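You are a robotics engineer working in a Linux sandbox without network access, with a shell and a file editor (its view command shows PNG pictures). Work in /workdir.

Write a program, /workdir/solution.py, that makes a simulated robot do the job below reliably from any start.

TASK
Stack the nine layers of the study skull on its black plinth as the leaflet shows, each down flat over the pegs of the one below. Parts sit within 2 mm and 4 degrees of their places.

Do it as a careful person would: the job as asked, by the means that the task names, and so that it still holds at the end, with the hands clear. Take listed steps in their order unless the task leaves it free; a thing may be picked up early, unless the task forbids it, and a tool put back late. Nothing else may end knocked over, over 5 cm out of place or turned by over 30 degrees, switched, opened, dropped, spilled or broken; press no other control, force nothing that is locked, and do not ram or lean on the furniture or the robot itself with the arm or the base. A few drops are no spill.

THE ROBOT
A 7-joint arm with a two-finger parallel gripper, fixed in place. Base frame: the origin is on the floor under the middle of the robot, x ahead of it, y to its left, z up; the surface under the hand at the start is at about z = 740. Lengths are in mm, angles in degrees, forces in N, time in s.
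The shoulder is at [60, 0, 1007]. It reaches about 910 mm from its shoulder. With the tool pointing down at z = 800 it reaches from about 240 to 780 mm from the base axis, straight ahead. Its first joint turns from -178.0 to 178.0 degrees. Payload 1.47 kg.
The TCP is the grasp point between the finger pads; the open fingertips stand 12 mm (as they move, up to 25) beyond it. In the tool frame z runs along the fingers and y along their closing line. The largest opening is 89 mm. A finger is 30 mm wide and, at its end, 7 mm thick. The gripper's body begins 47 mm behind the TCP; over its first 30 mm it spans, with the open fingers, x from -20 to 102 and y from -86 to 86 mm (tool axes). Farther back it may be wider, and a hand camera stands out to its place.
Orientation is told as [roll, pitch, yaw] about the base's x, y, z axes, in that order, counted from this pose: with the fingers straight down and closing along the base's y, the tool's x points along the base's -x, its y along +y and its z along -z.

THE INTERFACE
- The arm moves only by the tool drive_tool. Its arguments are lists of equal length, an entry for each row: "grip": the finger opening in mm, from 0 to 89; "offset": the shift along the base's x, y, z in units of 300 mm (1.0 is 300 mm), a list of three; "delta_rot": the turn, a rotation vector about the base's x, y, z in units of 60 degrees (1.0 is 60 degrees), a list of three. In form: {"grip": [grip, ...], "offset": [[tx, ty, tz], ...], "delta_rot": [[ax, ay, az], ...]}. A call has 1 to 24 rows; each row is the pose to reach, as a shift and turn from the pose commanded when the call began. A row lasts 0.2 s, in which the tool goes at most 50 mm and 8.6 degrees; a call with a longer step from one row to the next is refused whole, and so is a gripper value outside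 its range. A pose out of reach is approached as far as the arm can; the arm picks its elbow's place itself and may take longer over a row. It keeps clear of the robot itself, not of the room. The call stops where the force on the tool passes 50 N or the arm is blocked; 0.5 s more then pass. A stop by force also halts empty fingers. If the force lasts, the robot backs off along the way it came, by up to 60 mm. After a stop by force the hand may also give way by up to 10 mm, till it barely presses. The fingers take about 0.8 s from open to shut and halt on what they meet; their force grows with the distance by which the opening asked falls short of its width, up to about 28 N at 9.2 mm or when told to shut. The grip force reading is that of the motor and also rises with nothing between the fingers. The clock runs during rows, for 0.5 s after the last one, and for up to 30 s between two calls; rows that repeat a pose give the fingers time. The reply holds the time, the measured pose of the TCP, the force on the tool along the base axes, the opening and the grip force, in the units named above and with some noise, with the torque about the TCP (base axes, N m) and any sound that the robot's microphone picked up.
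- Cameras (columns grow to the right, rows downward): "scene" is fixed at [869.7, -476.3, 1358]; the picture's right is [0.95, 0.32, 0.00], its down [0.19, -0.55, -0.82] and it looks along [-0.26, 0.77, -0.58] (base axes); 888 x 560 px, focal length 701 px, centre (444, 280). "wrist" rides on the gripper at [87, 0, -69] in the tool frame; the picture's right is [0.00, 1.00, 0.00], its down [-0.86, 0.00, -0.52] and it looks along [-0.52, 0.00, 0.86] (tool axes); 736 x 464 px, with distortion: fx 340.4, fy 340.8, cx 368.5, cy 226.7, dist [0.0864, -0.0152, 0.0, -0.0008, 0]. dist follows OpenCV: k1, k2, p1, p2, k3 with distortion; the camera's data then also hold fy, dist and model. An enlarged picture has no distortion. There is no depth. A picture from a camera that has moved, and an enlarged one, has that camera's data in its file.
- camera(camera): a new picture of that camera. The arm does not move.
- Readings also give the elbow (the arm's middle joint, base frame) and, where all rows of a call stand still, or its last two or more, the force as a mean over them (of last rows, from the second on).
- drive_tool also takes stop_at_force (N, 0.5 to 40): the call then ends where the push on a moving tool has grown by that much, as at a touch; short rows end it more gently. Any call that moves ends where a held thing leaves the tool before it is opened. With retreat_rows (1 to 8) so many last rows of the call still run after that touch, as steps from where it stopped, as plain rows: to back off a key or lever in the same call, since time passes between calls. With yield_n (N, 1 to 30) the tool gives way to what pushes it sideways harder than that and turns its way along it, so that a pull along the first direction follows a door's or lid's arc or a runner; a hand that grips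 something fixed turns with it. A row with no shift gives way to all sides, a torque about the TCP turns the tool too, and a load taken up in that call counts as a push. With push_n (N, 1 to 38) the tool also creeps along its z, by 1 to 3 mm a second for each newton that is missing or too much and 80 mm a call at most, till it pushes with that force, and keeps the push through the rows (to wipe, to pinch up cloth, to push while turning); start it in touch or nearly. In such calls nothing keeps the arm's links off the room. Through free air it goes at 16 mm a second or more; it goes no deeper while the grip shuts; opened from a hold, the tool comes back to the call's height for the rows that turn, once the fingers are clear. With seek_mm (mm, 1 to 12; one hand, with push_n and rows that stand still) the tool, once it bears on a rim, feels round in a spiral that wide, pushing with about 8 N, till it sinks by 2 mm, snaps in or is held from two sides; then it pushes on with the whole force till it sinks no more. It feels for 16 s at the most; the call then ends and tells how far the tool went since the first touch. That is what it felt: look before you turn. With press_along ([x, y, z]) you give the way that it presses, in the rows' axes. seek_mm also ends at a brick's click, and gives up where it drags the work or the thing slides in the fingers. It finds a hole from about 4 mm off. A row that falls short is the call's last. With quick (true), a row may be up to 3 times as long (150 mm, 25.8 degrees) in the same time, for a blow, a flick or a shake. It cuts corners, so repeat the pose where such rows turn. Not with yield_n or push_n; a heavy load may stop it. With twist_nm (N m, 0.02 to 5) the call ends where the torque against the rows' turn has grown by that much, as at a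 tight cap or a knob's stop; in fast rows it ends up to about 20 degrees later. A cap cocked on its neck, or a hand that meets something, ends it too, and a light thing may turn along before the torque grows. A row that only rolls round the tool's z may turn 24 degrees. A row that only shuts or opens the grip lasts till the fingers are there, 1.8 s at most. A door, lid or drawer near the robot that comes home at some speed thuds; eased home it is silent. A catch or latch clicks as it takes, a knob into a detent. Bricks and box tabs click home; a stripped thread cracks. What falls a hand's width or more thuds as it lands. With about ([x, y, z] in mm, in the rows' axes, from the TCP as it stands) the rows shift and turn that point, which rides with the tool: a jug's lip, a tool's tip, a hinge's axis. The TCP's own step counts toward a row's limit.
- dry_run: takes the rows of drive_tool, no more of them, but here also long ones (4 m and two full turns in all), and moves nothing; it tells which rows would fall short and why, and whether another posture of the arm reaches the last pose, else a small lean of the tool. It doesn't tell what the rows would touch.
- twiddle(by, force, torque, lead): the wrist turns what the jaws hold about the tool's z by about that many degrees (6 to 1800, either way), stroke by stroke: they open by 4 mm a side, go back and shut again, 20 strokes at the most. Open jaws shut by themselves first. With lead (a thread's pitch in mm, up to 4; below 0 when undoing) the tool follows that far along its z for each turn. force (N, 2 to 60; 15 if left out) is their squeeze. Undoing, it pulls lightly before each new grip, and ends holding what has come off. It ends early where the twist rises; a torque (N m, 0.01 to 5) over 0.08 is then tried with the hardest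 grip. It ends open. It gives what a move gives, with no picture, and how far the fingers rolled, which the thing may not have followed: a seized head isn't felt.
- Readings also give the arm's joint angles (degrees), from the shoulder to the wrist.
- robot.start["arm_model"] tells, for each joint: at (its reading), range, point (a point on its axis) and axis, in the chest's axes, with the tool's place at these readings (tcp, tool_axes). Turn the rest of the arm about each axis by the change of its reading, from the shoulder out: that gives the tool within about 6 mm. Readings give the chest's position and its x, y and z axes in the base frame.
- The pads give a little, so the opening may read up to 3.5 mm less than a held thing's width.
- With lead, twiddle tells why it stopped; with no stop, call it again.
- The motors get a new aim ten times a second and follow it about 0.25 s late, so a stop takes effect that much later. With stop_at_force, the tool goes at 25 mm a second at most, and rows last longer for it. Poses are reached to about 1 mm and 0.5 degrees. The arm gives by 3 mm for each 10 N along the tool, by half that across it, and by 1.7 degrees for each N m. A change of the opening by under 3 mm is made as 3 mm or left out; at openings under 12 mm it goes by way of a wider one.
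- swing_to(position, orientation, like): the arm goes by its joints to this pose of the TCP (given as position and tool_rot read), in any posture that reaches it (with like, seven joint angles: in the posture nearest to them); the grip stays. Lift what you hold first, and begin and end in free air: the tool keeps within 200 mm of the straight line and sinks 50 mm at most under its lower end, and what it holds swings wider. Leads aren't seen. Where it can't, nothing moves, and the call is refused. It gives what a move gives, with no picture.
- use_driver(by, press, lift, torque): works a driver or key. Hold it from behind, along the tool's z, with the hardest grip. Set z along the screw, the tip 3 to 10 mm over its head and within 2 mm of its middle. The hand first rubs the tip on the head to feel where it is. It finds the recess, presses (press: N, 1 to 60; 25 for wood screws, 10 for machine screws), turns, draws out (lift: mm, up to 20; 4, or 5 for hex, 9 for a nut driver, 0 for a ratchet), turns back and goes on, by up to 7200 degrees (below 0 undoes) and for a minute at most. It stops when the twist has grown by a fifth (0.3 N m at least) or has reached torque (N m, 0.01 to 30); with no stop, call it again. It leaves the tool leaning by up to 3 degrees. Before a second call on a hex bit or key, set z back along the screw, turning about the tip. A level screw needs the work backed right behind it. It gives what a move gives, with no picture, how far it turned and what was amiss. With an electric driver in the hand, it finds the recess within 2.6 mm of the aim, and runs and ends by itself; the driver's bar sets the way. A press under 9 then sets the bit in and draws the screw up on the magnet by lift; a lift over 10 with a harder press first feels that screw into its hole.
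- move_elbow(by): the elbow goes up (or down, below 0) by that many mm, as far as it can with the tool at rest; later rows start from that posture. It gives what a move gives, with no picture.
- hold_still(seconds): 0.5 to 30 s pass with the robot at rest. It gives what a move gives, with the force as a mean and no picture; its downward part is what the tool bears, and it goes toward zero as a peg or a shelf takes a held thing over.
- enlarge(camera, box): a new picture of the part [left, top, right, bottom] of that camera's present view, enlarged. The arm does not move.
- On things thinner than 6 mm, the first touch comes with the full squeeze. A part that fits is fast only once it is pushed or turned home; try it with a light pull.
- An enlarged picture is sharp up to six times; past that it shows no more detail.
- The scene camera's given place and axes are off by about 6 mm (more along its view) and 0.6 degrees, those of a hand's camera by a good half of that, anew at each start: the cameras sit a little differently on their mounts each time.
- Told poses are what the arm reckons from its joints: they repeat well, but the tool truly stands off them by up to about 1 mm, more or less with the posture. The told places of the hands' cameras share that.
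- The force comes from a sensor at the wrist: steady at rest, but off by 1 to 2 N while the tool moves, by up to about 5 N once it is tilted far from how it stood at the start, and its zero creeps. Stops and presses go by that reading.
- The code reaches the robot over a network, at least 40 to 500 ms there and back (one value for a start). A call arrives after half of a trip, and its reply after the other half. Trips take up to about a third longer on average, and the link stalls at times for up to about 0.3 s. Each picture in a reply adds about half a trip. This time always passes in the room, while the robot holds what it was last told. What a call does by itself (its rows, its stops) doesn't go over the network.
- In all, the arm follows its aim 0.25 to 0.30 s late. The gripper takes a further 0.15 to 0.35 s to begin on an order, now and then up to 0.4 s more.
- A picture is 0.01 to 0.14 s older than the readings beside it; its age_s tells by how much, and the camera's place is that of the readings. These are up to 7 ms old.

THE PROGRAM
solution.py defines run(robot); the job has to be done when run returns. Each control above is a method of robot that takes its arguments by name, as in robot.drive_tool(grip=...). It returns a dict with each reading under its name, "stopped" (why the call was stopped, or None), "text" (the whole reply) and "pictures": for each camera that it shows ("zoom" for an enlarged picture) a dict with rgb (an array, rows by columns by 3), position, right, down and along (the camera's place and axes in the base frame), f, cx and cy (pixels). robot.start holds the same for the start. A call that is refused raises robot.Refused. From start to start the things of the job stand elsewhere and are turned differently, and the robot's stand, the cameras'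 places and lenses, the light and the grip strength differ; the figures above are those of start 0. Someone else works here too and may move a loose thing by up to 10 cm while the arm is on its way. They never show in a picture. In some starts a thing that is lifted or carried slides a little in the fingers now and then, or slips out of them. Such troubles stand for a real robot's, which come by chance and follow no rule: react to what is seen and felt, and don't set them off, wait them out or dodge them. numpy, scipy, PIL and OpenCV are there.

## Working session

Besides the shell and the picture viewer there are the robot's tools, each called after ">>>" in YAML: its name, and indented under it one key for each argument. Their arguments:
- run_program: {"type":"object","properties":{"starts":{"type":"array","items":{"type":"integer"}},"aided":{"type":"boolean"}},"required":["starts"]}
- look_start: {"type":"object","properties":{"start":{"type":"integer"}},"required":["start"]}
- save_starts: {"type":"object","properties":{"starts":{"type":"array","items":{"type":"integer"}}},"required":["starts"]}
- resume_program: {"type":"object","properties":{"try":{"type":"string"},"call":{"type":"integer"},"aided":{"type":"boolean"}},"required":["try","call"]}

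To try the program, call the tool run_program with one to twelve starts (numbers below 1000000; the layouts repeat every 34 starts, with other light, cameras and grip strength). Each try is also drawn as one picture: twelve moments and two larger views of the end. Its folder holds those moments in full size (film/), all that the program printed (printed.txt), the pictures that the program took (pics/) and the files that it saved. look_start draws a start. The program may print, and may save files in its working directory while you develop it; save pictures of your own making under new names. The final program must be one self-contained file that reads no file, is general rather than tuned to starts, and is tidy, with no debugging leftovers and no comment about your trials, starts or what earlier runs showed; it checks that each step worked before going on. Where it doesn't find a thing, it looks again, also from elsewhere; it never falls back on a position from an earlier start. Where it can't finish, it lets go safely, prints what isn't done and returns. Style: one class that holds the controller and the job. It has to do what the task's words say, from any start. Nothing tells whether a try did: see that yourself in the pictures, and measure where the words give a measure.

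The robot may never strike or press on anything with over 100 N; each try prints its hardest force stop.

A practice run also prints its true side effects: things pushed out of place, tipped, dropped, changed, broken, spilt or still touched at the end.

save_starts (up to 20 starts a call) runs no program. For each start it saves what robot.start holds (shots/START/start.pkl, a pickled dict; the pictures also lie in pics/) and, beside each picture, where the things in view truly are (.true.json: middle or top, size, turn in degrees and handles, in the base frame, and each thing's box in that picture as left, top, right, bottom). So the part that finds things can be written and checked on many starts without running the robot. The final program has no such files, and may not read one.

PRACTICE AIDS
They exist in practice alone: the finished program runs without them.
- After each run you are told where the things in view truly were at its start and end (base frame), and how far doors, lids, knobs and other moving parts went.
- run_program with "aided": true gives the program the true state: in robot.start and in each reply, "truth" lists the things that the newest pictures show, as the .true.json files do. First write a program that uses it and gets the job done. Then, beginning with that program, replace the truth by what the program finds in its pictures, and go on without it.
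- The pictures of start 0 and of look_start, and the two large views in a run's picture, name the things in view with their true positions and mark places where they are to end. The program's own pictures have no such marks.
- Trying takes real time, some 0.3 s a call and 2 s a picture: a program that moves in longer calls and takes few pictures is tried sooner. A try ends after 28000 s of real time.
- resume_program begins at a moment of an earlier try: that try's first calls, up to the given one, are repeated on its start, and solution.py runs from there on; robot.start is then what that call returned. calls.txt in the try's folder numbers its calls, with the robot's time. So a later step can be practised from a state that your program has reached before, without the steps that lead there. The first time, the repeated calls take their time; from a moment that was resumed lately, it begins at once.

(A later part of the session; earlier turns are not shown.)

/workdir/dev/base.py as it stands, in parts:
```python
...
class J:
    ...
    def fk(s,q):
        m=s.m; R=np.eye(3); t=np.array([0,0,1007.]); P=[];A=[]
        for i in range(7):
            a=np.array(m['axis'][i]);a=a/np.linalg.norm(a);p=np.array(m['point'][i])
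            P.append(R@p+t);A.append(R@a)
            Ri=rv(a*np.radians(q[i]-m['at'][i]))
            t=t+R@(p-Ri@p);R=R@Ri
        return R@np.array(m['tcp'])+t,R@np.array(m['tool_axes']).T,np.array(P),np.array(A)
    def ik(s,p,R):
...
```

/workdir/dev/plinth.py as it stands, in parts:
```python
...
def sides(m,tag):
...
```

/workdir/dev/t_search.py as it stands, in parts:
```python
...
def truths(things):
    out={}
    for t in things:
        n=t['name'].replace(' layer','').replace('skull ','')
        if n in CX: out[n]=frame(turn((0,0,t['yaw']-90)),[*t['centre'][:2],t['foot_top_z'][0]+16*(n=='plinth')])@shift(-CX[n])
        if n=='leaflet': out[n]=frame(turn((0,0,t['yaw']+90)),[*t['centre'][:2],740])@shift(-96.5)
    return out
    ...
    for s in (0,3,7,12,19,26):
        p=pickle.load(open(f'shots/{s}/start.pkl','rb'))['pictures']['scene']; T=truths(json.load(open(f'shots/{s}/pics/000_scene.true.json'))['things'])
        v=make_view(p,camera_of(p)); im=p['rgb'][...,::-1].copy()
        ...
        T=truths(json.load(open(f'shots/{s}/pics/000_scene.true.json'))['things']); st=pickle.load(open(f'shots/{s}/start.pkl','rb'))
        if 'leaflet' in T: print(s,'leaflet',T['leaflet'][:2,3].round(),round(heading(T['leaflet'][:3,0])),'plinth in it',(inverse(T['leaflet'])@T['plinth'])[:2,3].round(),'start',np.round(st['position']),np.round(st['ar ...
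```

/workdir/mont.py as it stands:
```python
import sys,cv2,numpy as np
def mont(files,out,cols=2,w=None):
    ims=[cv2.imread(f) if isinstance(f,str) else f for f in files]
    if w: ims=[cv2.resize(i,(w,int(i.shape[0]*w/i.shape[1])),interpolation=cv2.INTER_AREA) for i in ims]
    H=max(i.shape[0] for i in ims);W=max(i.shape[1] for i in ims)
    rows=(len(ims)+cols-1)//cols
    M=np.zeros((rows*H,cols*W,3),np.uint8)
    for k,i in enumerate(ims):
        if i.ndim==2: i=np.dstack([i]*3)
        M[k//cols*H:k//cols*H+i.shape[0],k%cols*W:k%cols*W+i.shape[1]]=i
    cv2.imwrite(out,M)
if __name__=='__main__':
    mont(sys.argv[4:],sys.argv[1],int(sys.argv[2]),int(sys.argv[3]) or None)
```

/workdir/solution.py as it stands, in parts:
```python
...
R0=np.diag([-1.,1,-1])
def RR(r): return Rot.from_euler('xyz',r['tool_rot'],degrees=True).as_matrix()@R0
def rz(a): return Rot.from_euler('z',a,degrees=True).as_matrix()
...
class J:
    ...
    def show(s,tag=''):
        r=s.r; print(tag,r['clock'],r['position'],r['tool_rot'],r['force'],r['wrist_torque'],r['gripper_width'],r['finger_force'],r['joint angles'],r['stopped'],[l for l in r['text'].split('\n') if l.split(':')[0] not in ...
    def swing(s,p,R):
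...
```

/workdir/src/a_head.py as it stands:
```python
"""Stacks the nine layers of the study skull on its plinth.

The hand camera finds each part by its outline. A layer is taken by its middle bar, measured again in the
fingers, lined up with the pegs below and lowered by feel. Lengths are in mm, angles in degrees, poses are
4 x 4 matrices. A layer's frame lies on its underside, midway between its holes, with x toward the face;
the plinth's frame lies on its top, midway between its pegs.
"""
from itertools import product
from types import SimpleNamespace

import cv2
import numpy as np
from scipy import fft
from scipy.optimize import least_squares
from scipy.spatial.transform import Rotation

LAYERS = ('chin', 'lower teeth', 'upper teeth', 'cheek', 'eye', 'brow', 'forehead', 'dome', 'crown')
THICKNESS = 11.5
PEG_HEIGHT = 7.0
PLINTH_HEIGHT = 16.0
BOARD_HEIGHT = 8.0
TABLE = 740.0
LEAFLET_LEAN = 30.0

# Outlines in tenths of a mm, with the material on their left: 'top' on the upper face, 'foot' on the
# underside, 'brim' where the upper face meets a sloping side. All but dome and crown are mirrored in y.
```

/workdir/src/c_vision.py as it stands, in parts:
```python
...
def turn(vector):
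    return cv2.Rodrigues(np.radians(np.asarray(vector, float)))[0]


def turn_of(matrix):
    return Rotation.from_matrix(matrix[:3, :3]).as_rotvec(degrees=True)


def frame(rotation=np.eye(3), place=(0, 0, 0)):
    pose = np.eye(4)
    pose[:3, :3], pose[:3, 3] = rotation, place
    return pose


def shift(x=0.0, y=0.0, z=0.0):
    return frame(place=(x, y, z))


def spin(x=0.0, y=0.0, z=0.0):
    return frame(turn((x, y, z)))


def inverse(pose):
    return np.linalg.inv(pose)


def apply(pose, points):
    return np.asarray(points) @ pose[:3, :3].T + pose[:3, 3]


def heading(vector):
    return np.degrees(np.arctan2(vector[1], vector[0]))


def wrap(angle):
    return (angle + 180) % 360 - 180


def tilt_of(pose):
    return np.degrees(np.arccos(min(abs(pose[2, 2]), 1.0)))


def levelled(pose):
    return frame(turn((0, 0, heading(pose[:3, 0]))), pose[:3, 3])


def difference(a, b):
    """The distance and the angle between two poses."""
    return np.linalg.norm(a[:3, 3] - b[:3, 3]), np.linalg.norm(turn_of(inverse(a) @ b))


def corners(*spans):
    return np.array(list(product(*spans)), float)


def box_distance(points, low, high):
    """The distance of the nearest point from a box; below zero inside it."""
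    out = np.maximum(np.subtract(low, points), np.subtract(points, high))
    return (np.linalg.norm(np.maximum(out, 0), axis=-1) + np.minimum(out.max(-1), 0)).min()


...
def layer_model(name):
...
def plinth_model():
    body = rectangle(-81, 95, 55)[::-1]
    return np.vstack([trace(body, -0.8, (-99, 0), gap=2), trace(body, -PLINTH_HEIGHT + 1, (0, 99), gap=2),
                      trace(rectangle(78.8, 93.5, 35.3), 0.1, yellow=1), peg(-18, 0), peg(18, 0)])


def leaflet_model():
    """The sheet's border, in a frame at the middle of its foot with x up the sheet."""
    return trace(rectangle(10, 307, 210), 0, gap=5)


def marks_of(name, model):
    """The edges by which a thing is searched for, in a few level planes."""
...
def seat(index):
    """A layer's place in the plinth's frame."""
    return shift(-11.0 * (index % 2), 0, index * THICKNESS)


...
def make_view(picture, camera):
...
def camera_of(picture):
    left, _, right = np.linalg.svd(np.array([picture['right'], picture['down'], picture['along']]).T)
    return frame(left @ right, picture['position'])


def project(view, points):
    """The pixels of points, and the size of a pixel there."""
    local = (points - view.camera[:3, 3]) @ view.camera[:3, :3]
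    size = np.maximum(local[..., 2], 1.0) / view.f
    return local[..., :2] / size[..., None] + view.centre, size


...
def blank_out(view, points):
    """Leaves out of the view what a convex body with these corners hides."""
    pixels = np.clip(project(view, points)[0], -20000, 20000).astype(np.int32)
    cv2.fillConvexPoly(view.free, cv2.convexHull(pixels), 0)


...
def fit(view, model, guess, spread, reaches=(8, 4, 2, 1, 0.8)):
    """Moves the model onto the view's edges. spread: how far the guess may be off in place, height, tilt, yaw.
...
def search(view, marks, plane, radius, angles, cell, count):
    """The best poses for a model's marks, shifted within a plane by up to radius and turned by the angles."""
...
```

```bash
cd /workdir; cat > src/d_hand.py <<'E'


# ---- The hand

DOWN = np.diag([-1.0, 1, -1, 1])
OUTWARD = np.diag([1.0, -1, -1, 1])
WIDE = 89.0

# Where the fingers may take a layer: its width there, the best x and the range of x, how low the tips go.
HOLDS = {
    'chin': (72, 22, (22, 22), 2.5), 'lower teeth': (14, -16.5, (-40, 5), 2.5),
    'upper teeth': (14, -8, (-60, 25), 2.5), 'cheek': (14, -4, (-55, 35), 2.5), 'eye': (14, -12, (-65, 25), 2.5),
    'brow': (14, 0, (-50, 35), 2.5), 'forehead': (14, -14, (-50, 25), 2.5), 'dome': (14, 9.3, (-15, 30), 3.5),
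    'crown': (14, -1.8, (-1.8, -1.8), 17.0)}

# The corners of the finger links, the camera, the gripper's body and the wrist, in the tool's frame.
HAND = np.vstack([corners((-20, 20), (-86, 86), (-47, -90)), corners((75, 115), (-50, 0, 50), (-55, -100)),
                  corners((-70, 45), (-45, 45), (-70, -160)), corners((-60, 60), (-60, 60), (-240, -320)),
                  corners((-16, 16), (-58, 0, 58), (0, 20))])


def tip_length(opening):
    """How far the fingertips stand beyond the TCP."""
    return np.sqrt(55 ** 2 - (opening / 2 - 9) ** 2) - 30


def finger_room(points, opening):
    """The gap between the fingers and points in the tool's frame."""
    points = np.c_[points[:, 0], np.abs(points[:, 1]) - opening / 2, points[:, 2] - tip_length(opening)]
    return min(box_distance(points, (-16, 0, -60), (16, 7, 0)), box_distance(points, (-9, 0, -60), (9, 13, -9.5)))


def fingers_at(x, y, floor, yaw, pitch, opening):
    """The tool's pose with the lowest corner of the fingertips at the height floor."""
    height = floor + 15 * abs(np.sin(np.radians(pitch)))
    return shift(x, y, height) @ spin(z=yaw) @ spin(y=-pitch) @ OUTWARD @ shift(z=-tip_length(opening))


def walls_of(model):
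    outline = model[(model[:, 7] == 0) & (np.abs(model[:, 1]) > 5), :2]
    return np.vstack([np.c_[outline, np.full(len(outline), z)] for z in (3, 7, THICKNESS)])


def holds_of(name, model):
    """The ways to hold a layer, each with the tool's pose in the layer's frame."""
    width, best, (first, last), floor = HOLDS[name]
    walls = walls_of(model)
    holds = []
    for x, yaw, pitch in product({best, *np.arange(first, last, 4.0)}, range(0, 360, 30 if name == 'crown' else 180),
                                 (0, 8, 16, 24, 30, 36, 42)):
        tool = fingers_at(x, 0, floor, yaw, pitch, width)
        if name in ('chin', 'crown'):
            room, opening = 3.0, width + 14
        else:
            room, opening = max((finger_room(apply(inverse(tool), walls), w), w) for w in (17, 18, 20, 22, 24))
        if room > 0.6:
            cost = pitch + 0.3 * abs(x - best) + 4 * max(2.5 - room, 0)
            holds.append(SimpleNamespace(tool=tool, opening=opening, width=width, cost=cost))
    return holds


def blend(a, b, share):
    rotation = turn(share * turn_of(b[:3, :3] @ a[:3, :3].T)) @ a[:3, :3]
    return frame(rotation, a[:3, 3] + share * (b[:3, 3] - a[:3, 3]))
E
cat > src/e_job.py <<'E'


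class SkullStacker:
    """The controller and the job. A step that fails raises RuntimeError; its layer is then tried anew."""

    def __init__(self, robot):
        self.robot = robot
        self.models = {name: layer_model(name) for name in LAYERS}
        self.models.update(plinth=plinth_model(), leaflet=leaflet_model())
        self.holds = {}
        self.shoulder = np.add(robot.start['chest position'], robot.start['arm_model']['point'][1])
        self.mount = np.eye(4)
        self.places = {}
        self.stacked = 0
        self.held = None
        self.read(robot.start)
        self.opening = self.width

    # ---- Moving

    def read(self, reply):
        self.reply = reply
        self.width = reply['gripper_width']
        self.tool = frame(Rotation.from_euler('xyz', reply['tool_rot'], degrees=True).as_matrix(),
                          reply['position']) @ DOWN

    def drive(self, rows, origin, **options):
        self.read(self.robot.drive_tool(
            grip=[float(self.opening)] * len(rows),
            offset=[((row[:3, 3] - origin[:3, 3]) / 300).tolist() for row in rows],
            delta_rot=[(turn_of(row[:3, :3] @ origin[:3, :3].T) / 60).tolist() for row in rows], **options))
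        if self.held and self.width < self.held.width - 6:
            name, self.places[self.held.name] = self.held.name, levelled(self.tool @ self.held.pose)
            self.places[name][2, 3] = TABLE + BOARD_HEIGHT
            self.held = None
            raise RuntimeError(f'the {name} layer has slipped out of the fingers')

    def follow(self, waypoints, step=40.0, **options):
        """Drives through the waypoints, and tells whether the tool got to the last."""
        rows = [self.tool]
        for goal in waypoints:
            start = rows[-1]
            distance, angle = difference(start, goal)
            count = int(max(distance / step, angle / 7.5)) + 1
            rows += [blend(start, goal, (i + 1) / count) for i in range(count)]
        rows += [rows[-1]] * 2
        for first in range(0, len(rows) - 1, 22):
            part = rows[first + 1:first + 23]
            self.drive(part, rows[first], **options)
            distance, angle = difference(self.tool, part[-1])
            if self.reply['stopped'] or distance > 8 or angle > 4:
                return False
        return True

    def move(self, *waypoints, step=40.0):
        if not self.follow(waypoints, step):
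            raise RuntimeError(f"the arm did not get to its goal ({self.reply['stopped'] or 'it fell short'})")

    def settle(self, goal):
        """Goes a short way to a pose, and corrects what remains."""
        for _ in range(4):
            self.move(goal, step=15)
            distance, angle = difference(self.tool, goal)
            if distance < 0.25 and angle < 0.2:
                break

    def feel_down(self, goal, force):
        """Goes slowly to a pose, stopping at a touch. Returns how far above it the tool ended."""
        self.follow([goal], step=1.2, stop_at_force=force)
        return self.tool[2, 3] - goal[2, 3]

    def grip(self, opening):
        self.opening = opening
        self.drive([self.tool], self.tool)

    def rise(self, height):
        self.move(self.pulled_in(shift(z=height) @ self.tool), step=20)

    def polar(self, tool):
        """A pose as azimuth, radius, height, tilt (two components) and roll from 'camera outward'."""
        away = tool[:3, 3] - self.shoulder
        local = (spin(z=-heading(away)) @ tool @ OUTWARD)[:3, :3]
        axis = np.cross((0, 0, 1), local[:, 2])
        tilt = axis * tilt_of(local) / max(np.linalg.norm(axis), 1e-9)
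        roll = heading((turn(-tilt) @ local)[:, 0])
        return np.array([heading(away), np.hypot(*away[:2]), tool[2, 3], tilt[0], tilt[1], roll])

    def from_polar(self, azimuth, radius, z, tilt_x, tilt_y, roll):
        return (shift(*self.shoulder[:2], z) @ spin(z=azimuth) @ shift(radius) @ spin(tilt_x, tilt_y)
                @ spin(z=roll) @ OUTWARD)

    def spare_reach(self, tool):
        """How much farther the stretched arm would reach; the last two links are 247 and 76 long."""
        away = tool[:3, 3] - self.shoulder
        along = away @ tool[:3, 2]
        return 641 - np.hypot(np.sqrt(away @ away - along ** 2) - 76, along - 247)

    def leaflet_room(self, tool):
        if 'leaflet' not in self.places:
            return np.inf
        points = apply(inverse(self.places['leaflet']) @ tool, self.bulk())
        return box_distance(points, (0, -210, -150), (310, 210, 0)) - 20

    def stack_room(self, tool):
        """The gap between the stack and the hand above its fingers."""
        points = apply(inverse(self.places['plinth']) @ tool, HAND[HAND[:, 2] < 0])
        return box_distance(points, (-80, -50, -20), (75, 50, self.stacked * THICKNESS + PEG_HEIGHT)) - 15

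    def bulk(self):
        if not self.held:
            return HAND
        return np.vstack([HAND, apply(self.held.pose, corners((-75, 75), (-40, 40), (0,)))])

    def allows(self, tool):
        return (self.spare_reach(tool) > 0 and self.polar(tool)[1] > 215 and self.leaflet_room(tool) > 0
                and self.stack_room(tool) > 0)

    def pulled_in(self, tool):
        """The pose, drawn toward the robot as far as the reach and the leaflet ask."""
        inward = spin(z=self.polar(tool)[0])[:3, 0] * -4
        while min(self.spare_reach(tool), self.leaflet_room(tool)) < 0 and self.polar(tool)[1] > 250:
            tool = shift(*inward) @ tool
        return tool

    def lifted(self, tool):
        """The pose, raised till the fingers and their load pass over the loose layers and the stack."""
        lowest = apply(tool, self.bulk())[:, 2].min()
        floor = TABLE + BOARD_HEIGHT + 42
        if 'plinth' in self.places:
            top = self.places['plinth'][2, 3] + self.stacked * THICKNESS + 25 + 15 * (self.stacked == len(LAYERS))
            apart = np.linalg.norm((tool - self.places['plinth'])[:2, 3])
            floor = max(floor, top - max(apart - 180, 0))
        return self.pulled_in(shift(z=max(floor - lowest, 0)) @ tool)

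    def travel(self, goal):
        """Goes round the robot to a pose, over all things, and rolling the way that the wrist allows."""
        start, end = self.polar(self.tool), self.polar(goal)
        start[5] += 360 * round((-self.reply['joint angles'][6] - start[5]) / 360)
        if abs(end[5]) > 170 and abs(wrap(end[5] - start[5])) < 20:
            end[5] = start[5] + wrap(end[5] - start[5])
        span = np.abs(end - start)
        count = int(max(np.linalg.norm((goal - self.tool)[:3, 3]) / 32, (span[0] + span[3:].sum()) / 7)) + 1
        path = [self.lifted(self.from_polar(*(start + (end - start) * i / count))) for i in range(count + 1)]
        self.move(*path, goal)

    def straighten_arm(self, goal):
        """Swings through free air to a pose, in the posture with the elbow on top."""
        azimuth, *_, roll = self.polar(goal)
        angles = Rotation.from_matrix((goal @ DOWN)[:3, :3]).as_euler('xyz', degrees=True)
        self.read(self.robot.swing_to(position=goal[:3, 3].tolist(), orientation=angles.tolist(),
                                      like=[float(azimuth), 0, 0, 100, 0, 70, float(-roll)]))
        if self.reply['stopped']:
            raise RuntimeError(f"the arm was stopped ({self.reply['stopped']})")

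    # ---- Seeing

    def look(self, around=None):
        """A view of the hand camera, enlarged to the given points, without the fingers."""
        wrist = self.robot.start['pictures']['wrist']
        whole = np.array(wrist['rgb'].shape[1::-1])
        low, high = np.zeros(2), whole
        if around is not None:
            camera = self.tool @ self.told_mount() @ self.mount
            lens = SimpleNamespace(camera=camera, f=wrist['f'], centre=np.array([wrist['cx'], wrist['cy']]))
            pixels = project(lens, around)[0]
            low, high = np.clip(pixels.min(0) - 12, 0, whole - 100), np.clip(pixels.max(0) + 12, 100, whole)
        picture = self.robot.enlarge(camera='wrist', box=[int(v) for v in (*low, *high)])['pictures']['zoom']
        view = make_view(picture, camera_of(picture) @ self.mount)
        tip = tip_length(self.width)
        for side in (-1, 1):
            pad = side * self.width / 2
            for spans in (((-17, 17), (pad - side, pad + 8 * side), (tip + 1, tip - 43)),
                          ((-10, 10), (pad, pad + 15 * side), (tip - 8, tip - 43)),
                          ((-20, 20), (pad, pad + 35 * side), (tip - 36, -60))):
                blank_out(view, apply(self.tool, corners(*spans)))
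        return view

    def told_mount(self):
        start = self.robot.start
        tool = frame(Rotation.from_euler('xyz', start['tool_rot'], degrees=True).as_matrix(), start['position'])
        return inverse(tool @ DOWN) @ camera_of(start['pictures']['wrist'])

    def outline(self, name, pose, margin=0.0):
        points = self.models[name][:, :3]
        return apply(pose, corners(*zip(points.min(0) - [margin, margin, 0], points.max(0) + [margin, margin, 0])))

    def match(self, view, name, guess, radius, angles, spread=(10, 10, 8, 15)):
        """The best fit of a thing near a guess, or None where the view does not show it."""
        model = self.models[name]
        guesses = [guess] + search(view, marks_of(name, model), guess, radius, angles, 1.5, 2)
        if name == 'crown' and len(angles) > 50:
            guesses += [pose @ shift(-7) @ spin(z=180) for pose in guesses]
        fits = [fit(view, model, pose, spread) for pose in guesses]
        best = max(fits, key=lambda found: found.support * found.score)
        return best if best.support > 0.55 and best.score > 0.3 else None

    def sight(self, name):
        """Looks at a loose thing from where the hand is, and notes its place."""
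        view = self.look(self.outline(name, self.places[name], 20))
        found = self.match(view, name, self.places[name], 50, range(0, 360, 5))
        if found:
            self.places[name] = found.pose
        return found

    def overview_pose(self, azimuth):
        return self.from_polar(azimuth, 400, TABLE + 400, 0, -44, 0)

    def survey(self, names, azimuth):
        """Searches the table from above, turning farther and farther from an azimuth."""
        best = {name: 0.0 for name in names}
        self.opening = WIDE
        for swing in (0, -35, 35, -70, 70):
            self.travel(self.overview_pose(np.clip(azimuth + swing, -110, 110)))
            self.pick_out(self.look(), best, self.from_polar(azimuth + swing, 520, 0, 0, 0, 0))
            if all(score > (0.55 if name == 'plinth' else 0.8) for name, score in best.items()):
                return
        self.pick_out(self.scene_view(), best, self.from_polar(azimuth, 520, 0, 0, 0, 0))
        missing = [name for name, score in best.items() if score < 0.4]
        if missing:
            raise RuntimeError('not found: ' + ', '.join(missing))

    def pick_out(self, view, best, middle):
        """Notes the places of those things that this view shows better than earlier ones."""
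        for name in [name for name, score in best.items() if score < 0.9]:
            plane = shift(*middle[:2, 3], TABLE + (PLINTH_HEIGHT if name == 'plinth' else BOARD_HEIGHT))
            model = self.models[name]
            for guess in search(view, marks_of(name, model), plane, 480, range(0, 360, 5), 2.5, 4):
                found = fit(view, model, guess, (10, 4, 4, 10), (6, 3, 2, 1.5))
                if found.score > best[name]:
                    best[name], self.places[name] = found.score, found.pose

    def scene_view(self):
        picture = self.robot.camera(camera='scene')['pictures']['scene']
        return make_view(picture, camera_of(picture))

    def find_leaflet(self):
        """Finds the leaflet that stands behind the plinth, to keep the hand off it."""
        first = self.robot.start['pictures']['scene']
        plane = spin(z=heading(self.places['plinth'][:3, 3])) @ shift(700, 0, TABLE)
        for get_view in (lambda: make_view(first, camera_of(first)), self.scene_view, self.look):
            view = get_view()
            for guess in search(view, marks_of('leaflet', None), plane, 500, range(-80, 81, 2), 10, 8):
                found = fit(view, self.models['leaflet'], guess @ spin(y=LEAFLET_LEAN - 90), (40, 10, 1, 5),
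                            (60, 30, 15, 8, 4))
                if found.score > 0.62:
                    self.places['leaflet'] = found.pose
                    return

    def calibrate(self):
        """Finds how the hand camera truly sits, by looking at one layer from several sides."""
        def stations(name):
            azimuth = self.polar(self.places[name])[0]
            middle = shift(*self.places[name][:2, 3], TABLE + BOARD_HEIGHT + THICKNESS) @ spin(z=azimuth)
            return [middle @ spin(z=roll) @ shift(x, y, z) @ spin(y=-pitch) @ OUTWARD
                    for roll, x, y, z, pitch in ((0, -30, 0, 130, 30), (-50, 0, 50, 95, 0), (-135, 0, 0, 70, 0),
                                                 (-20, 40, 0, 170, 0), (50, 0, -50, 95, 0), (135, 0, 0, 70, 0))]

        def misses(values):
            mount, pose = (frame(turn(v[3:]), v[:3]) for v in (values[:6], values[6:]))
            seen = [(apply(inverse(camera @ mount) @ first @ pose, found.points) * found.planes).sum(1)
                    + 0.15 * found.size for camera, found in sightings]
            return np.concatenate([*seen, values[:6] / [5, 5, 5, 0.5, 0.5, 0.5]])

        for name in sorted(LAYERS[1:6], key=lambda name: abs(self.polar(self.places[name])[1] - 470)):
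            if not all(map(self.allows, stations(name))):
                continue
            sightings = []
            for station in stations(name):
                self.travel(station)
                found = self.sight(name)
                if not found:
                    break
                sightings.append((self.tool @ self.told_mount(), found))
            else:
                first = self.places[name]
                result = least_squares(misses, np.zeros(12))
                if np.std(result.fun) < 0.3:
                    self.mount = frame(turn(result.x[3:6]), result.x[:3])
                    return
        raise RuntimeError('the hand camera could not be calibrated')

    # ---- Picking

    def plan(self, name):
        """The best hold that the arm can take where the layer lies and keep where it goes."""
        if name not in self.holds:
            self.holds[name] = holds_of(name, self.models[name])
        ends = (self.places[name], self.places['plinth'] @ seat(LAYERS.index(name)))

        def cost(hold):
            rolls = [abs(self.polar(end @ hold.tool)[5]) for end in ends]
            return hold.cost + sum(0.01 * roll + max(roll - 155, 0) for roll in rolls)

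        usable = [hold for hold in self.holds[name]
                  if all(self.allows(shift(z=z) @ end @ hold.tool) for end in ends for z in (0, 25))]
        return min(usable, key=cost, default=None)

    def approach(self, name):
        """Brings the fingers over a layer, looking at it again till it lies where it was last seen."""
        for _ in range(8):
            hold = self.plan(name)
            if not hold:
                self.draw_nearer(name)
                continue
            self.opening = hold.opening
            over = self.pulled_in(shift(z=42) @ self.places[name] @ hold.tool)
            self.travel(over)
            before = self.places[name]
            if not self.sight(name):
                self.survey([name], self.polar(before)[0])
                continue
            distance, angle = difference(before, self.places[name])
            if distance < 15 and angle < 10 and self.spare_reach(self.places[name] @ hold.tool) > -3:
                return hold
        raise RuntimeError(f'the hand could not be brought to the {name} layer')

    def draw_nearer(self, name):
        raise RuntimeError(f'the {name} layer is out of reach')

    def pick(self, name):
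        hold = self.approach(name)
        pose = self.places[name]
        grasp = pose @ hold.tool
        self.settle(pose @ shift(z=15) @ hold.tool)
        if self.feel_down(grasp, 5) > 2.5:
            raise RuntimeError(f'the fingers met something on their way down to the {name} layer')
        self.grip(0)
        if not hold.width - 5 < self.width < hold.width + 3:
            self.grip(hold.opening)
            raise RuntimeError(f'the fingers did not shut on the {name} layer')
        self.held = SimpleNamespace(name=name, pose=inverse(self.tool) @ pose, origin=pose,
                                    width=self.width, opening=hold.opening)
        self.move(shift(z=15) @ self.tool, step=5)

    def measure_held(self):
        """Finds how the layer sits in the fingers."""
        expected = self.tool @ self.held.pose
        found = self.match(self.look(), self.held.name, expected, 20, range(-20, 21, 4), (5, 5, 8, 8))
        if not found:
            raise RuntimeError(f'the {self.held.name} layer is not seen in the fingers')
        self.held.pose = inverse(self.tool) @ found.pose

    # ---- Placing

    def top_of_stack(self):
        """The name of the stack's uppermost part, and its place in the plinth's frame."""
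        return (LAYERS[self.stacked - 1], seat(self.stacked - 1)) if self.stacked else ('plinth', np.eye(4))

    def measure_stack(self):
        """Looks past the held layer at the top of the stack, and returns the place for that layer."""
        name, place = self.top_of_stack()
        goal = self.places['plinth'] @ seat(self.stacked) @ inverse(self.held.pose)
        roll = self.polar(goal)[5]

        def merit(tool):
            there = self.polar(tool)
            rolled = abs(roll + wrap(there[5] - roll))
            return (min(self.spare_reach(tool), self.leaflet_room(tool), there[1] - 215, 30)
                    - 5 * max(rolled - 160, 0) - 0.01 * there[1])

        aside = max((shift(z=60) @ goal @ shift(0, side * 115) for side in (-1, 1)), key=merit)
        self.travel(self.pulled_in(aside))
        self.measure_held()
        expected = self.places['plinth'] @ place
        view = self.look(self.outline(name, expected, 10))
        body = self.models[self.held.name][::5, :3]
        blank_out(view, apply(self.tool @ self.held.pose, np.vstack([body * [1.05, 1.05, z] for z in (0, 1)])))
        found = self.match(view, name, levelled(expected), 30, range(-20, 21, 4), (10, 3, 0.2, 10))
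        if not found:
            raise RuntimeError('the stack is not where it was')
        self.places['plinth'] = levelled(found.pose) @ inverse(place)
        return self.places['plinth'] @ seat(self.stacked)

    def put_on(self):
        """Lowers the held layer over the pegs until it lies flat, and lets go."""
        for _ in range(4):
            target = self.measure_stack()
            self.move(shift(z=30) @ target @ inverse(self.held.pose))
            self.settle(shift(z=PEG_HEIGHT + 5) @ target @ inverse(self.held.pose))
            self.measure_held()
            self.settle(shift(z=PEG_HEIGHT + 3) @ target @ inverse(self.held.pose))
            gap = self.feel_down(shift(z=-2) @ target @ inverse(self.held.pose), 6) - 2
            if gap < 1.5:
                self.let_go()
                return
            self.rise(25)
        raise RuntimeError(f'the {self.held.name} layer does not go over the pegs')

    def let_go(self):
        held, self.held = self.held, None
        self.places[held.name] = self.tool @ held.pose
        self.grip(held.opening)
        self.move(shift(z=16) @ self.tool, step=5)

    def is_seated(self, name):
        """Looks whether the layer that was just let go lies flat in its place."""
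        expected = self.places['plinth'] @ seat(self.stacked)
        self.opening = WIDE
        self.rise(45)
        found = self.match(self.look(self.outline(name, expected, 10)), name, expected, 20, range(-20, 21, 4))
        if not found:
            return False
        self.places[name] = found.pose
        off = inverse(expected) @ found.pose
        return np.hypot(*off[:2, 3]) < 1.6 and off[2, 3] < 1.5 and tilt_of(off) < 1.5

    def put_back(self):
        """Sets the held layer down where it was taken."""
        rest = self.held.origin @ inverse(self.held.pose)
        self.travel(shift(z=15) @ rest)
        self.feel_down(shift(z=-6) @ rest, 4)
        self.let_go()

    # ---- The job

    def prepare(self):
        azimuth = self.polar(self.tool)[0]
        self.opening = WIDE
        self.rise(max(TABLE + 360 - self.tool[2, 3], 0))
        self.straighten_arm(self.overview_pose(azimuth))
        self.survey(('plinth', *LAYERS), azimuth)
        self.find_leaflet()
        self.calibrate()

    def stack_layer(self, name):
        for _ in range(6):
            try:
                self.pick(name)
                self.put_on()
                if not self.is_seated(name):
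                    raise RuntimeError(f'the {name} layer does not lie flat in its place')
                self.stacked += 1
                return
            except (RuntimeError, self.robot.Refused) as trouble:
                print(f'Trying again: {trouble}.')
                if self.held:
                    self.put_back()
                self.rise(30)
        raise RuntimeError(f'the {name} layer could not be stacked')

    def work(self):
        try:
            self.prepare()
            for name in LAYERS:
                self.stack_layer(name)
            print('All nine layers are stacked.')
        except (RuntimeError, self.robot.Refused) as trouble:
            print(f'Giving up: {trouble}. Not stacked: {", ".join(LAYERS[self.stacked:])}.')
        self.rise(100)
E
cat > src/f_run.py <<'E'


def run(robot):
    SkullStacker(robot).work()
E
cat > dev/wrap.py <<'E'


# ---------------- practice-only logging
import pickle, time, traceback
CX={'chin':9.2,'lower teeth':12.5,'upper teeth':-3.5,'cheek':2.9,'eye':-12.1,'brow':.4,'forehead':-14.1,'dome':.4,'crown':-4.2,'plinth':7}
def pstr(T): return str(np.round(T[:3,3],2).tolist())+str(np.round(turn_of(T),2).tolist())
class Spy:
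    def __init__(s,robot): s.r=robot; s.start=robot.start; s.Refused=robot.Refused; s.f=open('trace.txt','w'); s.truth={}; s.pic=None; s.n=0
    def log(s,*a): print(*a,file=s.f); s.f.flush()
    def __getattr__(s,k):
        def call(**kw):
            r=getattr(s.r,k)(**kw); s.n+=1
            if 'position' in r and k!='camera':
                extra=[l for l in r['text'].split('\n') if l.split(':')[0] not in ('clock','position','tool_rot','force','wrist_torque','gripper_width','finger_force','joint angles','elbow','chest position','chest axes',"joints allow a turn about the tool's z of")]
                s.log('   .',s.n,k[:5],len(kw.get('grip',[])),r['clock'],r['position'],r['tool_rot'],'F',r['force'],'w',r['gripper_width'],'q',[round(q) for q in r['joint angles']],r['stopped'] or '',' '.join(extra)[:200])
            else: s.pic=list(r['pictures'].values())[0]
            t=r.get('truth')
            if t:
                for x in (t['things'] if isinstance(t,dict) else t):
                    n=x['name'].replace(' layer','').replace('skull ','')
                    if n in CX:
                        o=s.truth.get(n)
                        if o and (np.abs(np.subtract(o['centre'],x['centre'])).max()>1.5): s.log('   T moved',n,o['centre'],o.get('yaw'),'->',x['centre'],x.get('yaw'),x.get('tilt'))
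                        s.truth[n]=x
            return r
        return call
class Dev(SkullStacker):
    rec=[]
    def match(s,view,name,guess,*a,**k):
        f=super().match(view,name,guess,*a,**k)
        who=traceback.extract_stack()[-2].name
        s.rec.append(dict(who=who,name=name,guess=guess,a=a,k=k,pic=cv2.imencode('.png',s.robot.pic['rgb'])[1],f=view.f,centre=view.centre,camera=view.camera,free=cv2.imencode('.png',view.free)[1],tool=s.tool,found=f and f.pose,truth=dict(s.robot.truth),width=s.width))
        s.robot.log(' M',len(s.rec)-1,who,name,'NONE' if not f else f'sup {f.support:.2f} sc {f.score:.2f} vs guess {pstr(inverse(guess)@f.pose)} z {f.pose[2,3]:.2f} tilt {tilt_of(f.pose):.2f}')
        return f
    def calibrate(s):
        super().calibrate(); s.robot.log('MOUNT',pstr(s.mount))
    def pick_out(s,view,best,middle):
        super().pick_out(view,best,middle); s.robot.log('SURVEY',{k[:5]:round(float(v),2) for k,v in best.items()})
    def pick(s,name):
        s.robot.log('PICK',name); super().pick(name)
    def plan(s,name):
        h=super().plan(name); s.robot.log(' plan',h and (pstr(h.tool),h.opening,round(h.cost,1))); return h
    def feel_down(s,goal,force):
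        g=super().feel_down(goal,force); s.robot.log(' feel_down left',round(g,2),'xy',np.round((s.tool-goal)[:2,3],2)); return g
def run(robot):
    spy=Spy(robot); d=Dev(spy); t0=time.time()
    try: d.work()
    except Exception: traceback.print_exc()
    finally:
        pickle.dump(d.rec,open('rec.pkl','wb')); print('real',round(time.time()-t0),'calls',spy.n,'clock',d.reply['clock'])
E
cat > mk.sh <<'E'
#!/bin/bash
cd /workdir
cat src/a_head.py dev/outlines.py src/c_vision.py src/d_hand.py src/e_job.py > dev/core.py
if [ "$1" = final ]; then cat dev/core.py src/f_run.py > solution.py; else cat dev/core.py dev/wrap.py $2 > solution.py; fi
python3 -m py_compile solution.py && wc -l solution.py
E
chmod +x mk.sh; ./mk.sh
cat > dev/t_plan.py <<'E'
import sys,time,pickle,json; sys.path[:0]=['/workdir','/workdir/dev']
from t_search import truths
from core import *
LF=pickle.load(open('dev/leaflets.pkl','rb')); holds={}
for s in range(34):
    st=pickle.load(open(f'shots/{s}/start.pkl','rb')); T=truths(json.load(open(f'shots/{s}/pics/000_scene.true.json'))['things'])
    j=SkullStacker(SimpleNamespace(start=st)); j.holds=holds; j.places=dict(T); j.places['leaflet']=LF[s]@spin(y=-60); o=[]
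    for k,n in enumerate(LAYERS):
        j.stacked=k
        if n not in T: o.append(n+'?'); continue
        h=j.plan(n)
        if h is None:
            can=[round(tilt_of(h.tool)) for h in holds[n] if j.allows(T[n]@h.tool) and j.allows(shift(z=25)@T[n]@h.tool)]
            p=j.polar(T[n]); o.append(f'{n}:NONE r{p[1]:.0f} bar{wrap(heading(T[n][:3,0])-p[0]):.0f} pick{min(can,default=None)}')
        elif h.cost>8 or max(abs(j.polar(e@h.tool)[5]) for e in(T[n],T['plinth']))>160: o.append(f"{n}:p{tilt_of(h.tool):.0f} c{h.cost:.0f} roll{j.polar(T[n]@h.tool)[5]:.0f},{j.polar(T['plinth']@h.tool)[5]:.0f}")
    print(s,o)
for n in holds:
    h=min(holds[n],key=lambda h:h.cost); print(n,len(holds[n]),h.opening,round(h.cost,1),h.tool[:3,3].round(1))
E
time python3 dev/t_plan.py
```

```text
942 solution.py
0 ['lower teeth:p24 c29 roll-13,19', 'upper teeth:p36 c37 roll35,19', 'cheek:p16 c16 roll28,19']
1 ['lower teeth:p8 c15 roll180,13', 'upper teeth:NONE r833 bar-142 pick36', 'cheek:p8 c11 roll13,13']
2 ['lower teeth:p24 c29 roll-3,-19', 'upper teeth:p16 c16 roll-6,161', 'forehead:p16 c16 roll-39,-19', 'dome:p0 c6 roll-1,161']
3 ['lower teeth:p24 c29 roll-1,99']
4 ['lower teeth:p24 c29 roll1,-18', 'upper teeth:p16 c19 roll41,-18']
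5 ['lower teeth:p8 c15 roll178,-13', 'upper teeth:NONE r837 bar171 pick36', 'cheek:p8 c8 roll30,167']
6 ['lower teeth:p8 c15 roll53,-167', 'forehead:p0 c0 roll-8,-167']
7 ['lower teeth:p24 c29 roll-49,11', 'upper teeth:NONE r738 bar99 pickNone']
8 ['lower teeth:p8 c15 roll-0,-153']
9 ['lower teeth:p24 c29 roll16,-70', 'upper teeth:p8 c13 roll-21,-71']
10 ['lower teeth:p24 c29 roll-7,-142']
11 ['lower teeth:p8 c15 roll-2,-157']
12 ['lower teeth:p8 c15 roll-115,-141', 'upper teeth:p16 c19 roll-45,40']
13 ['lower teeth:p24 c29 roll-4,-142', 'upper teeth:p16 c20 roll31,-143']
14 ['lower teeth:p8 c15 roll130,-159']
15 ['lower teeth:p8 c15 roll174,3', 'upper teeth:p30 c34 roll54,3']
16 ['lower teeth:p8 c15 roll-21,103', 'upper teeth:p8 c12 roll34,-77']
17 ['lower teeth:p24 c29 roll-5,111', 'upper teeth:p8 c12 roll23,110']
18 ['lower teeth:p24 c29 roll-24,-12', 'upper teeth:p16 c19 roll-68,-12', 'forehead:p16 c16 roll-32,-12']
19 ['lower teeth:p24 c29 roll15,-2', 'upper teeth:NONE r822 bar67 pickNone', 'eye:p0 c0 roll1,178']
20 ['lower teeth:p24 c29 roll-3,21', 'upper teeth:p30 c32 roll51,-159']
21 ['lower teeth:p8 c15 roll159,12', 'upper teeth:NONE r824 bar74 pickNone', 'eye:p0 c0 roll-7,-169']
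22 ['lower teeth:p8 c15 roll-175,6', 'upper teeth:p16 c19 roll49,-174', 'eye:p0 c0 roll-171,6']
23 ['lower teeth:p24 c29 roll-33,11', 'forehead:p0 c0 roll5,-170']
24 ['lower teeth:p24 c29 roll-15,12', 'upper teeth:NONE r813 bar23 pick16']
25 ['lower teeth:p24 c29 roll-9,15', 'upper teeth:p8 c12 roll35,15', 'dome:p0 c6 roll-13,-165']
26 ['lower teeth:p24 c29 roll-13,14', 'upper teeth:p16 c19 roll-58,14']
27 ['lower teeth:p24 c29 roll-1,-158', 'upper teeth:p24 c26 roll35,-158', 'crown?']
28 ['lower teeth:p24 c29 roll-159,6', 'upper teeth:p8 c12 roll36,5']
29 ['lower teeth:p8 c15 roll-88,20']
30 ['lower teeth:p8 c15 roll24,24', 'upper teeth:NONE r804 bar-78 pickNone']
31 ['lower teeth:p8 c15 roll64,36', 'upper teeth:p36 c49 roll54,-147']
32 ['lower teeth:p8 c15 roll27,-72', 'upper teeth:p36 c37 roll-53,-73']
33 ['lower teeth:p8 c15 roll-140,29', 'upper teeth:p8 c9 roll-36,29', 'forehead:NONE r720 bar-91 pickNone']
chin 14 86 0.0 [22.   0.  20.4]
lower teeth 25 18 14.7 [-19.5   0.   29.3]
upper teeth 159 20 3.6 [-20.    0.   27.5]
cheek 194 22 0.0 [-4.   0.  27.5]
eye 200 24 0.0 [-12.    0.   27.5]
brow 185 24 0.0 [ 0.   0.  27.5]
forehead 130 24 0.0 [-14.    0.   27.5]
dome 36 18 6.1 [ 9.3  0.  28.5]
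crown 84 28 0.0 [-1.8  0.  42. ]
real	0m20.844s
user	0m19.747s
sys	0m0.221s
```

```bash
cd /workdir; sed -i "s/(14, -16.5, (-40, 5), 2.5)/(14, -16.5, (-40, 5), 3.5)/; s/(14, -8, (-60, 25), 2.5)/(14, -14, (-60, 25), 3.0)/" src/d_hand.py; ./mk.sh
```

```text
942 solution.py
```

>>> run_program:
  starts: [3]
  aided: true

```text
start 3: the program ran to its end; ended at 4 s after 3 calls; force stops 0; side effects: none; picture: runs/007_start3/film.png
truly, at the start (base frame, mm): skull plinth middle [539.0, -184.0, 751.0], turned -10.0 degrees; chin layer middle [394.0, -365.0, 757.0], turned -89.0 degrees; lower teeth layer middle [566.0, -9.0, 757.0], turned -92.0 degrees; upper teeth layer middle [569.0, -479.0, 757.0], turned -89.0 degrees; cheek layer middle [570.0, -361.0, 757.0], turned -89.0 degrees; eye layer middle [373.0, -18.0, 757.0], turned 29.0 degrees; brow layer middle [436.0, -503.0, 757.0], turned -4.0 degrees; forehead layer middle [655.0, 107.0, 757.0], turned -68.0 degrees; dome layer middle [439.0, 135.0, 756.0], turned -1.0 degrees; crown layer middle [529.0, 102.0, 762.0], turned -128.0 degrees; layer board middle [484.0, -422.0, 744.0], turned -89.0 degrees; skull leaflet middle [839.0, -211.0, 873.0], turned -81.0 degrees; skull board middle [483.0, 53.0, 744.0], turned -92.0 degrees
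truly, at the end (base frame, mm): skull plinth middle [539.0, -184.0, 751.0], turned -10.0 degrees; chin layer middle [394.0, -365.0, 757.0], turned -89.0 degrees; lower teeth layer middle [566.0, -9.0, 757.0], turned -92.0 degrees; upper teeth layer middle [569.0, -479.0, 757.0], turned -89.0 degrees; cheek layer middle [570.0, -361.0, 757.0], turned -89.0 degrees; eye layer middle [373.0, -18.0, 757.0], turned 29.0 degrees; brow layer middle [436.0, -503.0, 757.0], turned -4.0 degrees; forehead layer middle [655.0, 107.0, 757.0], turned -68.0 degrees; dome layer middle [439.0, 135.0, 756.0], turned -1.0 degrees; crown layer middle [529.0, 102.0, 762.0], turned -128.0 degrees
Giving up: it found no way there; nothing moved. Not stacked: chin, lower teeth, upper teeth, cheek, eye, brow, forehead, dome, crown.
real 2 calls 2 clock 4.3
```

```bash
cd /workdir; cat runs/007_start3/trace.txt; cat > /tmp/t.py <<'E'
import sys,pickle; sys.path[:0]=['/workdir','/workdir/dev']
from core import *
from base import J
for s in (3,33,0,5):
    st=pickle.load(open(f'shots/{s}/start.pkl','rb')); j=SkullStacker(SimpleNamespace(start=st)); k=J(SimpleNamespace(start=st))
    az=j.polar(j.tool)[0]; g=j.overview_pose(az); q,e=k.ik(g[:3,3],g[:3,:3]); print(q.round(),e,st['joint angles'])
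    u=shift(z=1100-j.tool[2,3])@j.tool; q0=np.array(st['joint angles'])
    print([k.fk(q0+(q-q0)*f)[0].round().tolist() for f in np.linspace(0,1,6)])
print([ (s,round(pickle.load(open(f'shots/{s}/start.pkl','rb'))['joint angles'][2])) for s in range(34)])
E
python3 /tmp/t.py; grep -n "swing\|want" runs/006_start3/printed.txt | head -12
```

```text
   . 1 drive 7 2.0 [440.7, -301.4, 1100.1] [0.0, -0.1, 0.1] F [0.1, 0.0, 0.0] w 88.9 q [-34, 2, -4, 93, 0, 85, 141]  mean force: [-0.06, 0.1, 0.21]
   . 2 drive 8 4.3 [440.7, -301.1, 1199.6] [0.0, -0.1, 0.1] F [-0.2, -0.1, -0.1] w 88.9 q [-34, 8, -5, 68, 1, 104, 141]  mean force: [-0.12, -0.04, 0.16]
[-38. -47.   0. 146.  -0.  36.   0.] 2.8735018354372154e-13 [-34.9, 1.5, -3.5, 107.1, 0.2, 71.2, 141.4]
[[442.0, -301.0, 1016.0], [432.0, -294.0, 1047.0], [420.0, -285.0, 1076.0], [406.0, -273.0, 1101.0], [390.0, -261.0, 1122.0], [373.0, -248.0, 1140.0]]
[ -2. -47.   0. 146.  -0.  36.   0.] 2.6234100200501764e-13 [73.6, -53.6, -46.0, 123.1, -35.8, 98.3, -143.9]
[[390.0, -14.0, 1075.0], [391.0, 2.0, 1103.0], [400.0, 15.0, 1125.0], [416.0, 19.0, 1139.0], [437.0, 10.0, 1144.0], [460.0, -17.0, 1140.0]]
[ 27. -47.   0. 146.  -0.  36.   0.] 2.450890605778134e-13 [16.9, 1.5, 9.8, 113.1, -0.3, 65.5, -153.2]
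[[489.0, 215.0, 980.0], [481.0, 210.0, 1017.0], [469.0, 204.0, 1053.0], [454.0, 196.0, 1085.0], [437.0, 188.0, 1115.0], [418.0, 179.0, 1140.0]]
[ 31. -47.  -0. 146.   0.  36.  -0.] 5.156794440659992e-13 [28.5, 0.7, 2.6, 97.4, 0.0, 82.0, -148.8]
[[473.0, 249.0, 1081.0], [462.0, 243.0, 1099.0], [450.0, 236.0, 1114.0], [435.0, 227.0, 1126.0], [419.0, 217.0, 1135.0], [402.0, 207.0, 1140.0]]
[(0, 10), (1, 64), (2, -1), (3, -4), (4, 1), (5, 3), (6, 1), (7, -2), (8, 0), (9, -1), (10, 11), (11, 0), (12, 61), (13, -55), (14, -2), (15, -8), (16, 0), (17, -38), (18, -36), (19, 0), (20, 0), (21, 0), (22, -1), (23, -63), (24, 0), (25, -39), (26, -116), (27, -119), (28, -50), (29, -1), (30, 2), (31, 1), (32, 66), (33, -46)]
1:want [ 300.6 -416.7 1096. ] [-60.  -22.    0.  129.7  -0.   41.2   0. ]
2:swing 3.6 [299.7, -416.4, 1096.0] [0.1, 31.0, 120.2] [0.5, -0.6, 0.3] [0.11, 0.07, 0.0] 88.9 0.1 [-57.8, -22.1, -2.0, 129.7, -1.3, 41.4, 0.8] None []
4:want [ 476.7 -240.6 1096. ] [-30.  -22.    0.  129.7  -0.   41.2   0. ]
5:swing 7.1 [475.9, -241.1, 1096.1] [-0.2, 31.0, 149.8] [0.3, 0.1, 0.3] [0.0, 0.06, -0.01] 88.9 0.1 [-29.6, -22.0, -0.5, 129.6, 0.0, 41.4, 0.1] None []
7:want [ 541.1    0.  1096. ] [  0.  -22.    0.  129.7  -0.   41.2   0. ]
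8:swing 9.9 [540.0, -0.2, 1096.3] [0.3, 31.0, -179.9] [-0.3, 0.2, 0.1] [-0.02, -0.01, -0.03] 88.9 0.0 [-0.4, -22.2, 0.4, 129.8, -0.1, 41.4, 0.1] None []
10:want [ 476.7  240.6 1096. ] [ 30.  -22.    0.  129.7  -0.   41.2   0. ]
11:swing 13.4 [477.4, 239.2, 1096.0] [0.0, 30.9, -150.0] [-0.3, 0.6, 0.6] [-0.11, 0.01, -0.07] 88.9 0.0 [30.1, -22.0, -0.3, 129.6, 0.0, 41.5, -0.2] None []
13:want [ 450.  180. 1180.] [ -6.7 -29.6  -0.2 144.6  95.4  78.3 -74.5]
14:swing 18.2 [449.5, 180.5, 1180.2] [-89.8, 48.9, 160.7] [-1.6, 2.4, -1.3] [0.13, -0.04, -0.42] 88.9 0.2 [-6.8, -29.5, -0.1, 144.5, 95.2, 78.5, -74.4] None []
23:want [ 450.  180. 1180.] [  -9.8  -29.6    2.3  144.7   96.1   79.8 -164.4]
24:swing 30.9 [449.5, 180.2, 1179.8] [89.9, 41.1, -19.7] [-1.7, 2.0, -1.4] [0.15, -0.04, -0.42] 0.0 22.5 [-7.4, -29.6, 0.4, 144.7, 95.5, 78.7, -164.5] None []
```

```bash
cd /workdir; python3 - <<'E'
s=open('src/e_job.py').read()
a=s.index('    def straighten_arm'); b=s.index('    # ---- Seeing')
s=s[:a]+'''    def straighten_arm(self):
        """Brings the elbow back on top, high over the table, where it has swung to the side."""
        if abs(self.reply['joint angles'][2]) < 25:
            return
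        azimuth, *_, roll = self.polar(self.tool)
        roll = np.clip(roll, -140, 140)
        self.travel(self.from_polar(azimuth, 430, TABLE + 340, 0, 0, roll))
        try:
            self.read(self.robot.swing_to(position=self.reply['position'], orientation=self.reply['tool_rot'],
                                          like=[float(azimuth), -10, 0, 105, 0, 65, float(-roll)]))
        except self.robot.Refused:
            self.read(self.robot.move_elbow(by=300))

'''+s[b:]
s=s.replace('''    def overview_pose(self, azimuth):
        return self.from_polar(azimuth, 400, TABLE + 400, 0, -44, 0)

''','')
s=s.replace('''        for swing in (0, -35, 35, -70, 70):
            self.travel(self.overview_pose(np.clip(azimuth + swing, -110, 110)))
''','''        for swing, tilt in ((0, 40), (-30, 34), (30, 34), (-65, 34), (65, 34), (0, 20)):
            self.travel(self.from_polar(np.clip(azimuth + swing, -110, 110), 450, TABLE + 400, 0, -tilt, 0))
''')
s=s.replace('''        self.rise(max(TABLE + 360 - self.tool[2, 3], 0))
        self.straighten_arm(self.overview_pose(azimuth))
''','''        self.rise(max(TABLE + 340 - self.tool[2, 3], 0))
        self.straighten_arm()
''')
s=s.replace('''            try:
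                self.pick(name)
''','''            try:
                self.straighten_arm()
                self.pick(name)
''')
open('src/e_job.py','w').write(s)
E
./mk.sh
```

```text
944 solution.py
```

>>> run_program:
  starts: [3]
  aided: true

```text
start 3: the program ran to its end; ended at 317 s after 153 calls; force stops 0; side effects: none; picture: runs/008_start3/film.png
truly, at the start (base frame, mm): skull plinth middle [539.0, -184.0, 751.0], turned -10.0 degrees; chin layer middle [394.0, -365.0, 757.0], turned -89.0 degrees; lower teeth layer middle [566.0, -9.0, 757.0], turned -92.0 degrees; upper teeth layer middle [569.0, -479.0, 757.0], turned -89.0 degrees; cheek layer middle [570.0, -361.0, 757.0], turned -89.0 degrees; eye layer middle [373.0, -18.0, 757.0], turned 29.0 degrees; brow layer middle [436.0, -503.0, 757.0], turned -4.0 degrees; forehead layer middle [655.0, 107.0, 757.0], turned -68.0 degrees; dome layer middle [439.0, 135.0, 756.0], turned -1.0 degrees; crown layer middle [529.0, 102.0, 762.0], turned -128.0 degrees; layer board middle [484.0, -422.0, 744.0], turned -89.0 degrees; skull leaflet middle [839.0, -211.0, 873.0], turned -81.0 degrees; skull board middle [483.0, 53.0, 744.0], turned -92.0 degrees
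truly, at the end (base frame, mm): skull plinth middle [539.0, -184.0, 751.0], turned -10.0 degrees; chin layer middle [539.0, -186.0, 765.0], turned -10.0 degrees; lower teeth layer middle [572.0, -6.0, 757.0], turned -92.0 degrees; upper teeth layer middle [569.0, -479.0, 757.0], turned -89.0 degrees; cheek layer middle [570.0, -361.0, 757.0], turned -89.0 degrees; eye layer middle [373.0, -18.0, 757.0], turned 29.0 degrees; forehead layer middle [655.0, 107.0, 757.0], turned -68.0 degrees; dome layer middle [439.0, 135.0, 756.0], turned -1.0 degrees; crown layer middle [529.0, 102.0, 762.0], turned -128.0 degrees; skull board middle [483.0, 53.0, 744.0], turned -92.0 degrees; skull leaflet middle [839.0, -211.0, 873.0], turned -81.0 degrees; yellow t-shirt middle [582.0, 384.0, 775.0], its own corners (two of the hem, then the upper outer ends) [[557.0, 444.0, 741.0], [604.0, 393.0, 741.0], [570.0, 281.0, 742.0], [542.0, 360.0, 741.0]], the middle of its top edge [561.0, 369.0, 817.0], 17% lying open
Trying again: the lower teeth layer is not seen in the fingers.
Trying again: the lower teeth layer is not seen in the fingers.
Trying again: the lower teeth layer is not seen in the fingers.
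Trying again: the lower teeth layer is not seen in the fingers.
Trying again: the lower teeth layer is not seen in the fingers.
Trying again: the lower teeth layer is not seen in the fingers.
Giving up: the lower teeth layer could not be stacked. Not stacked: lower teeth, upper teeth, cheek, eye, brow, forehead, dome, crown.
real 342 calls 153 clock 316.7
```

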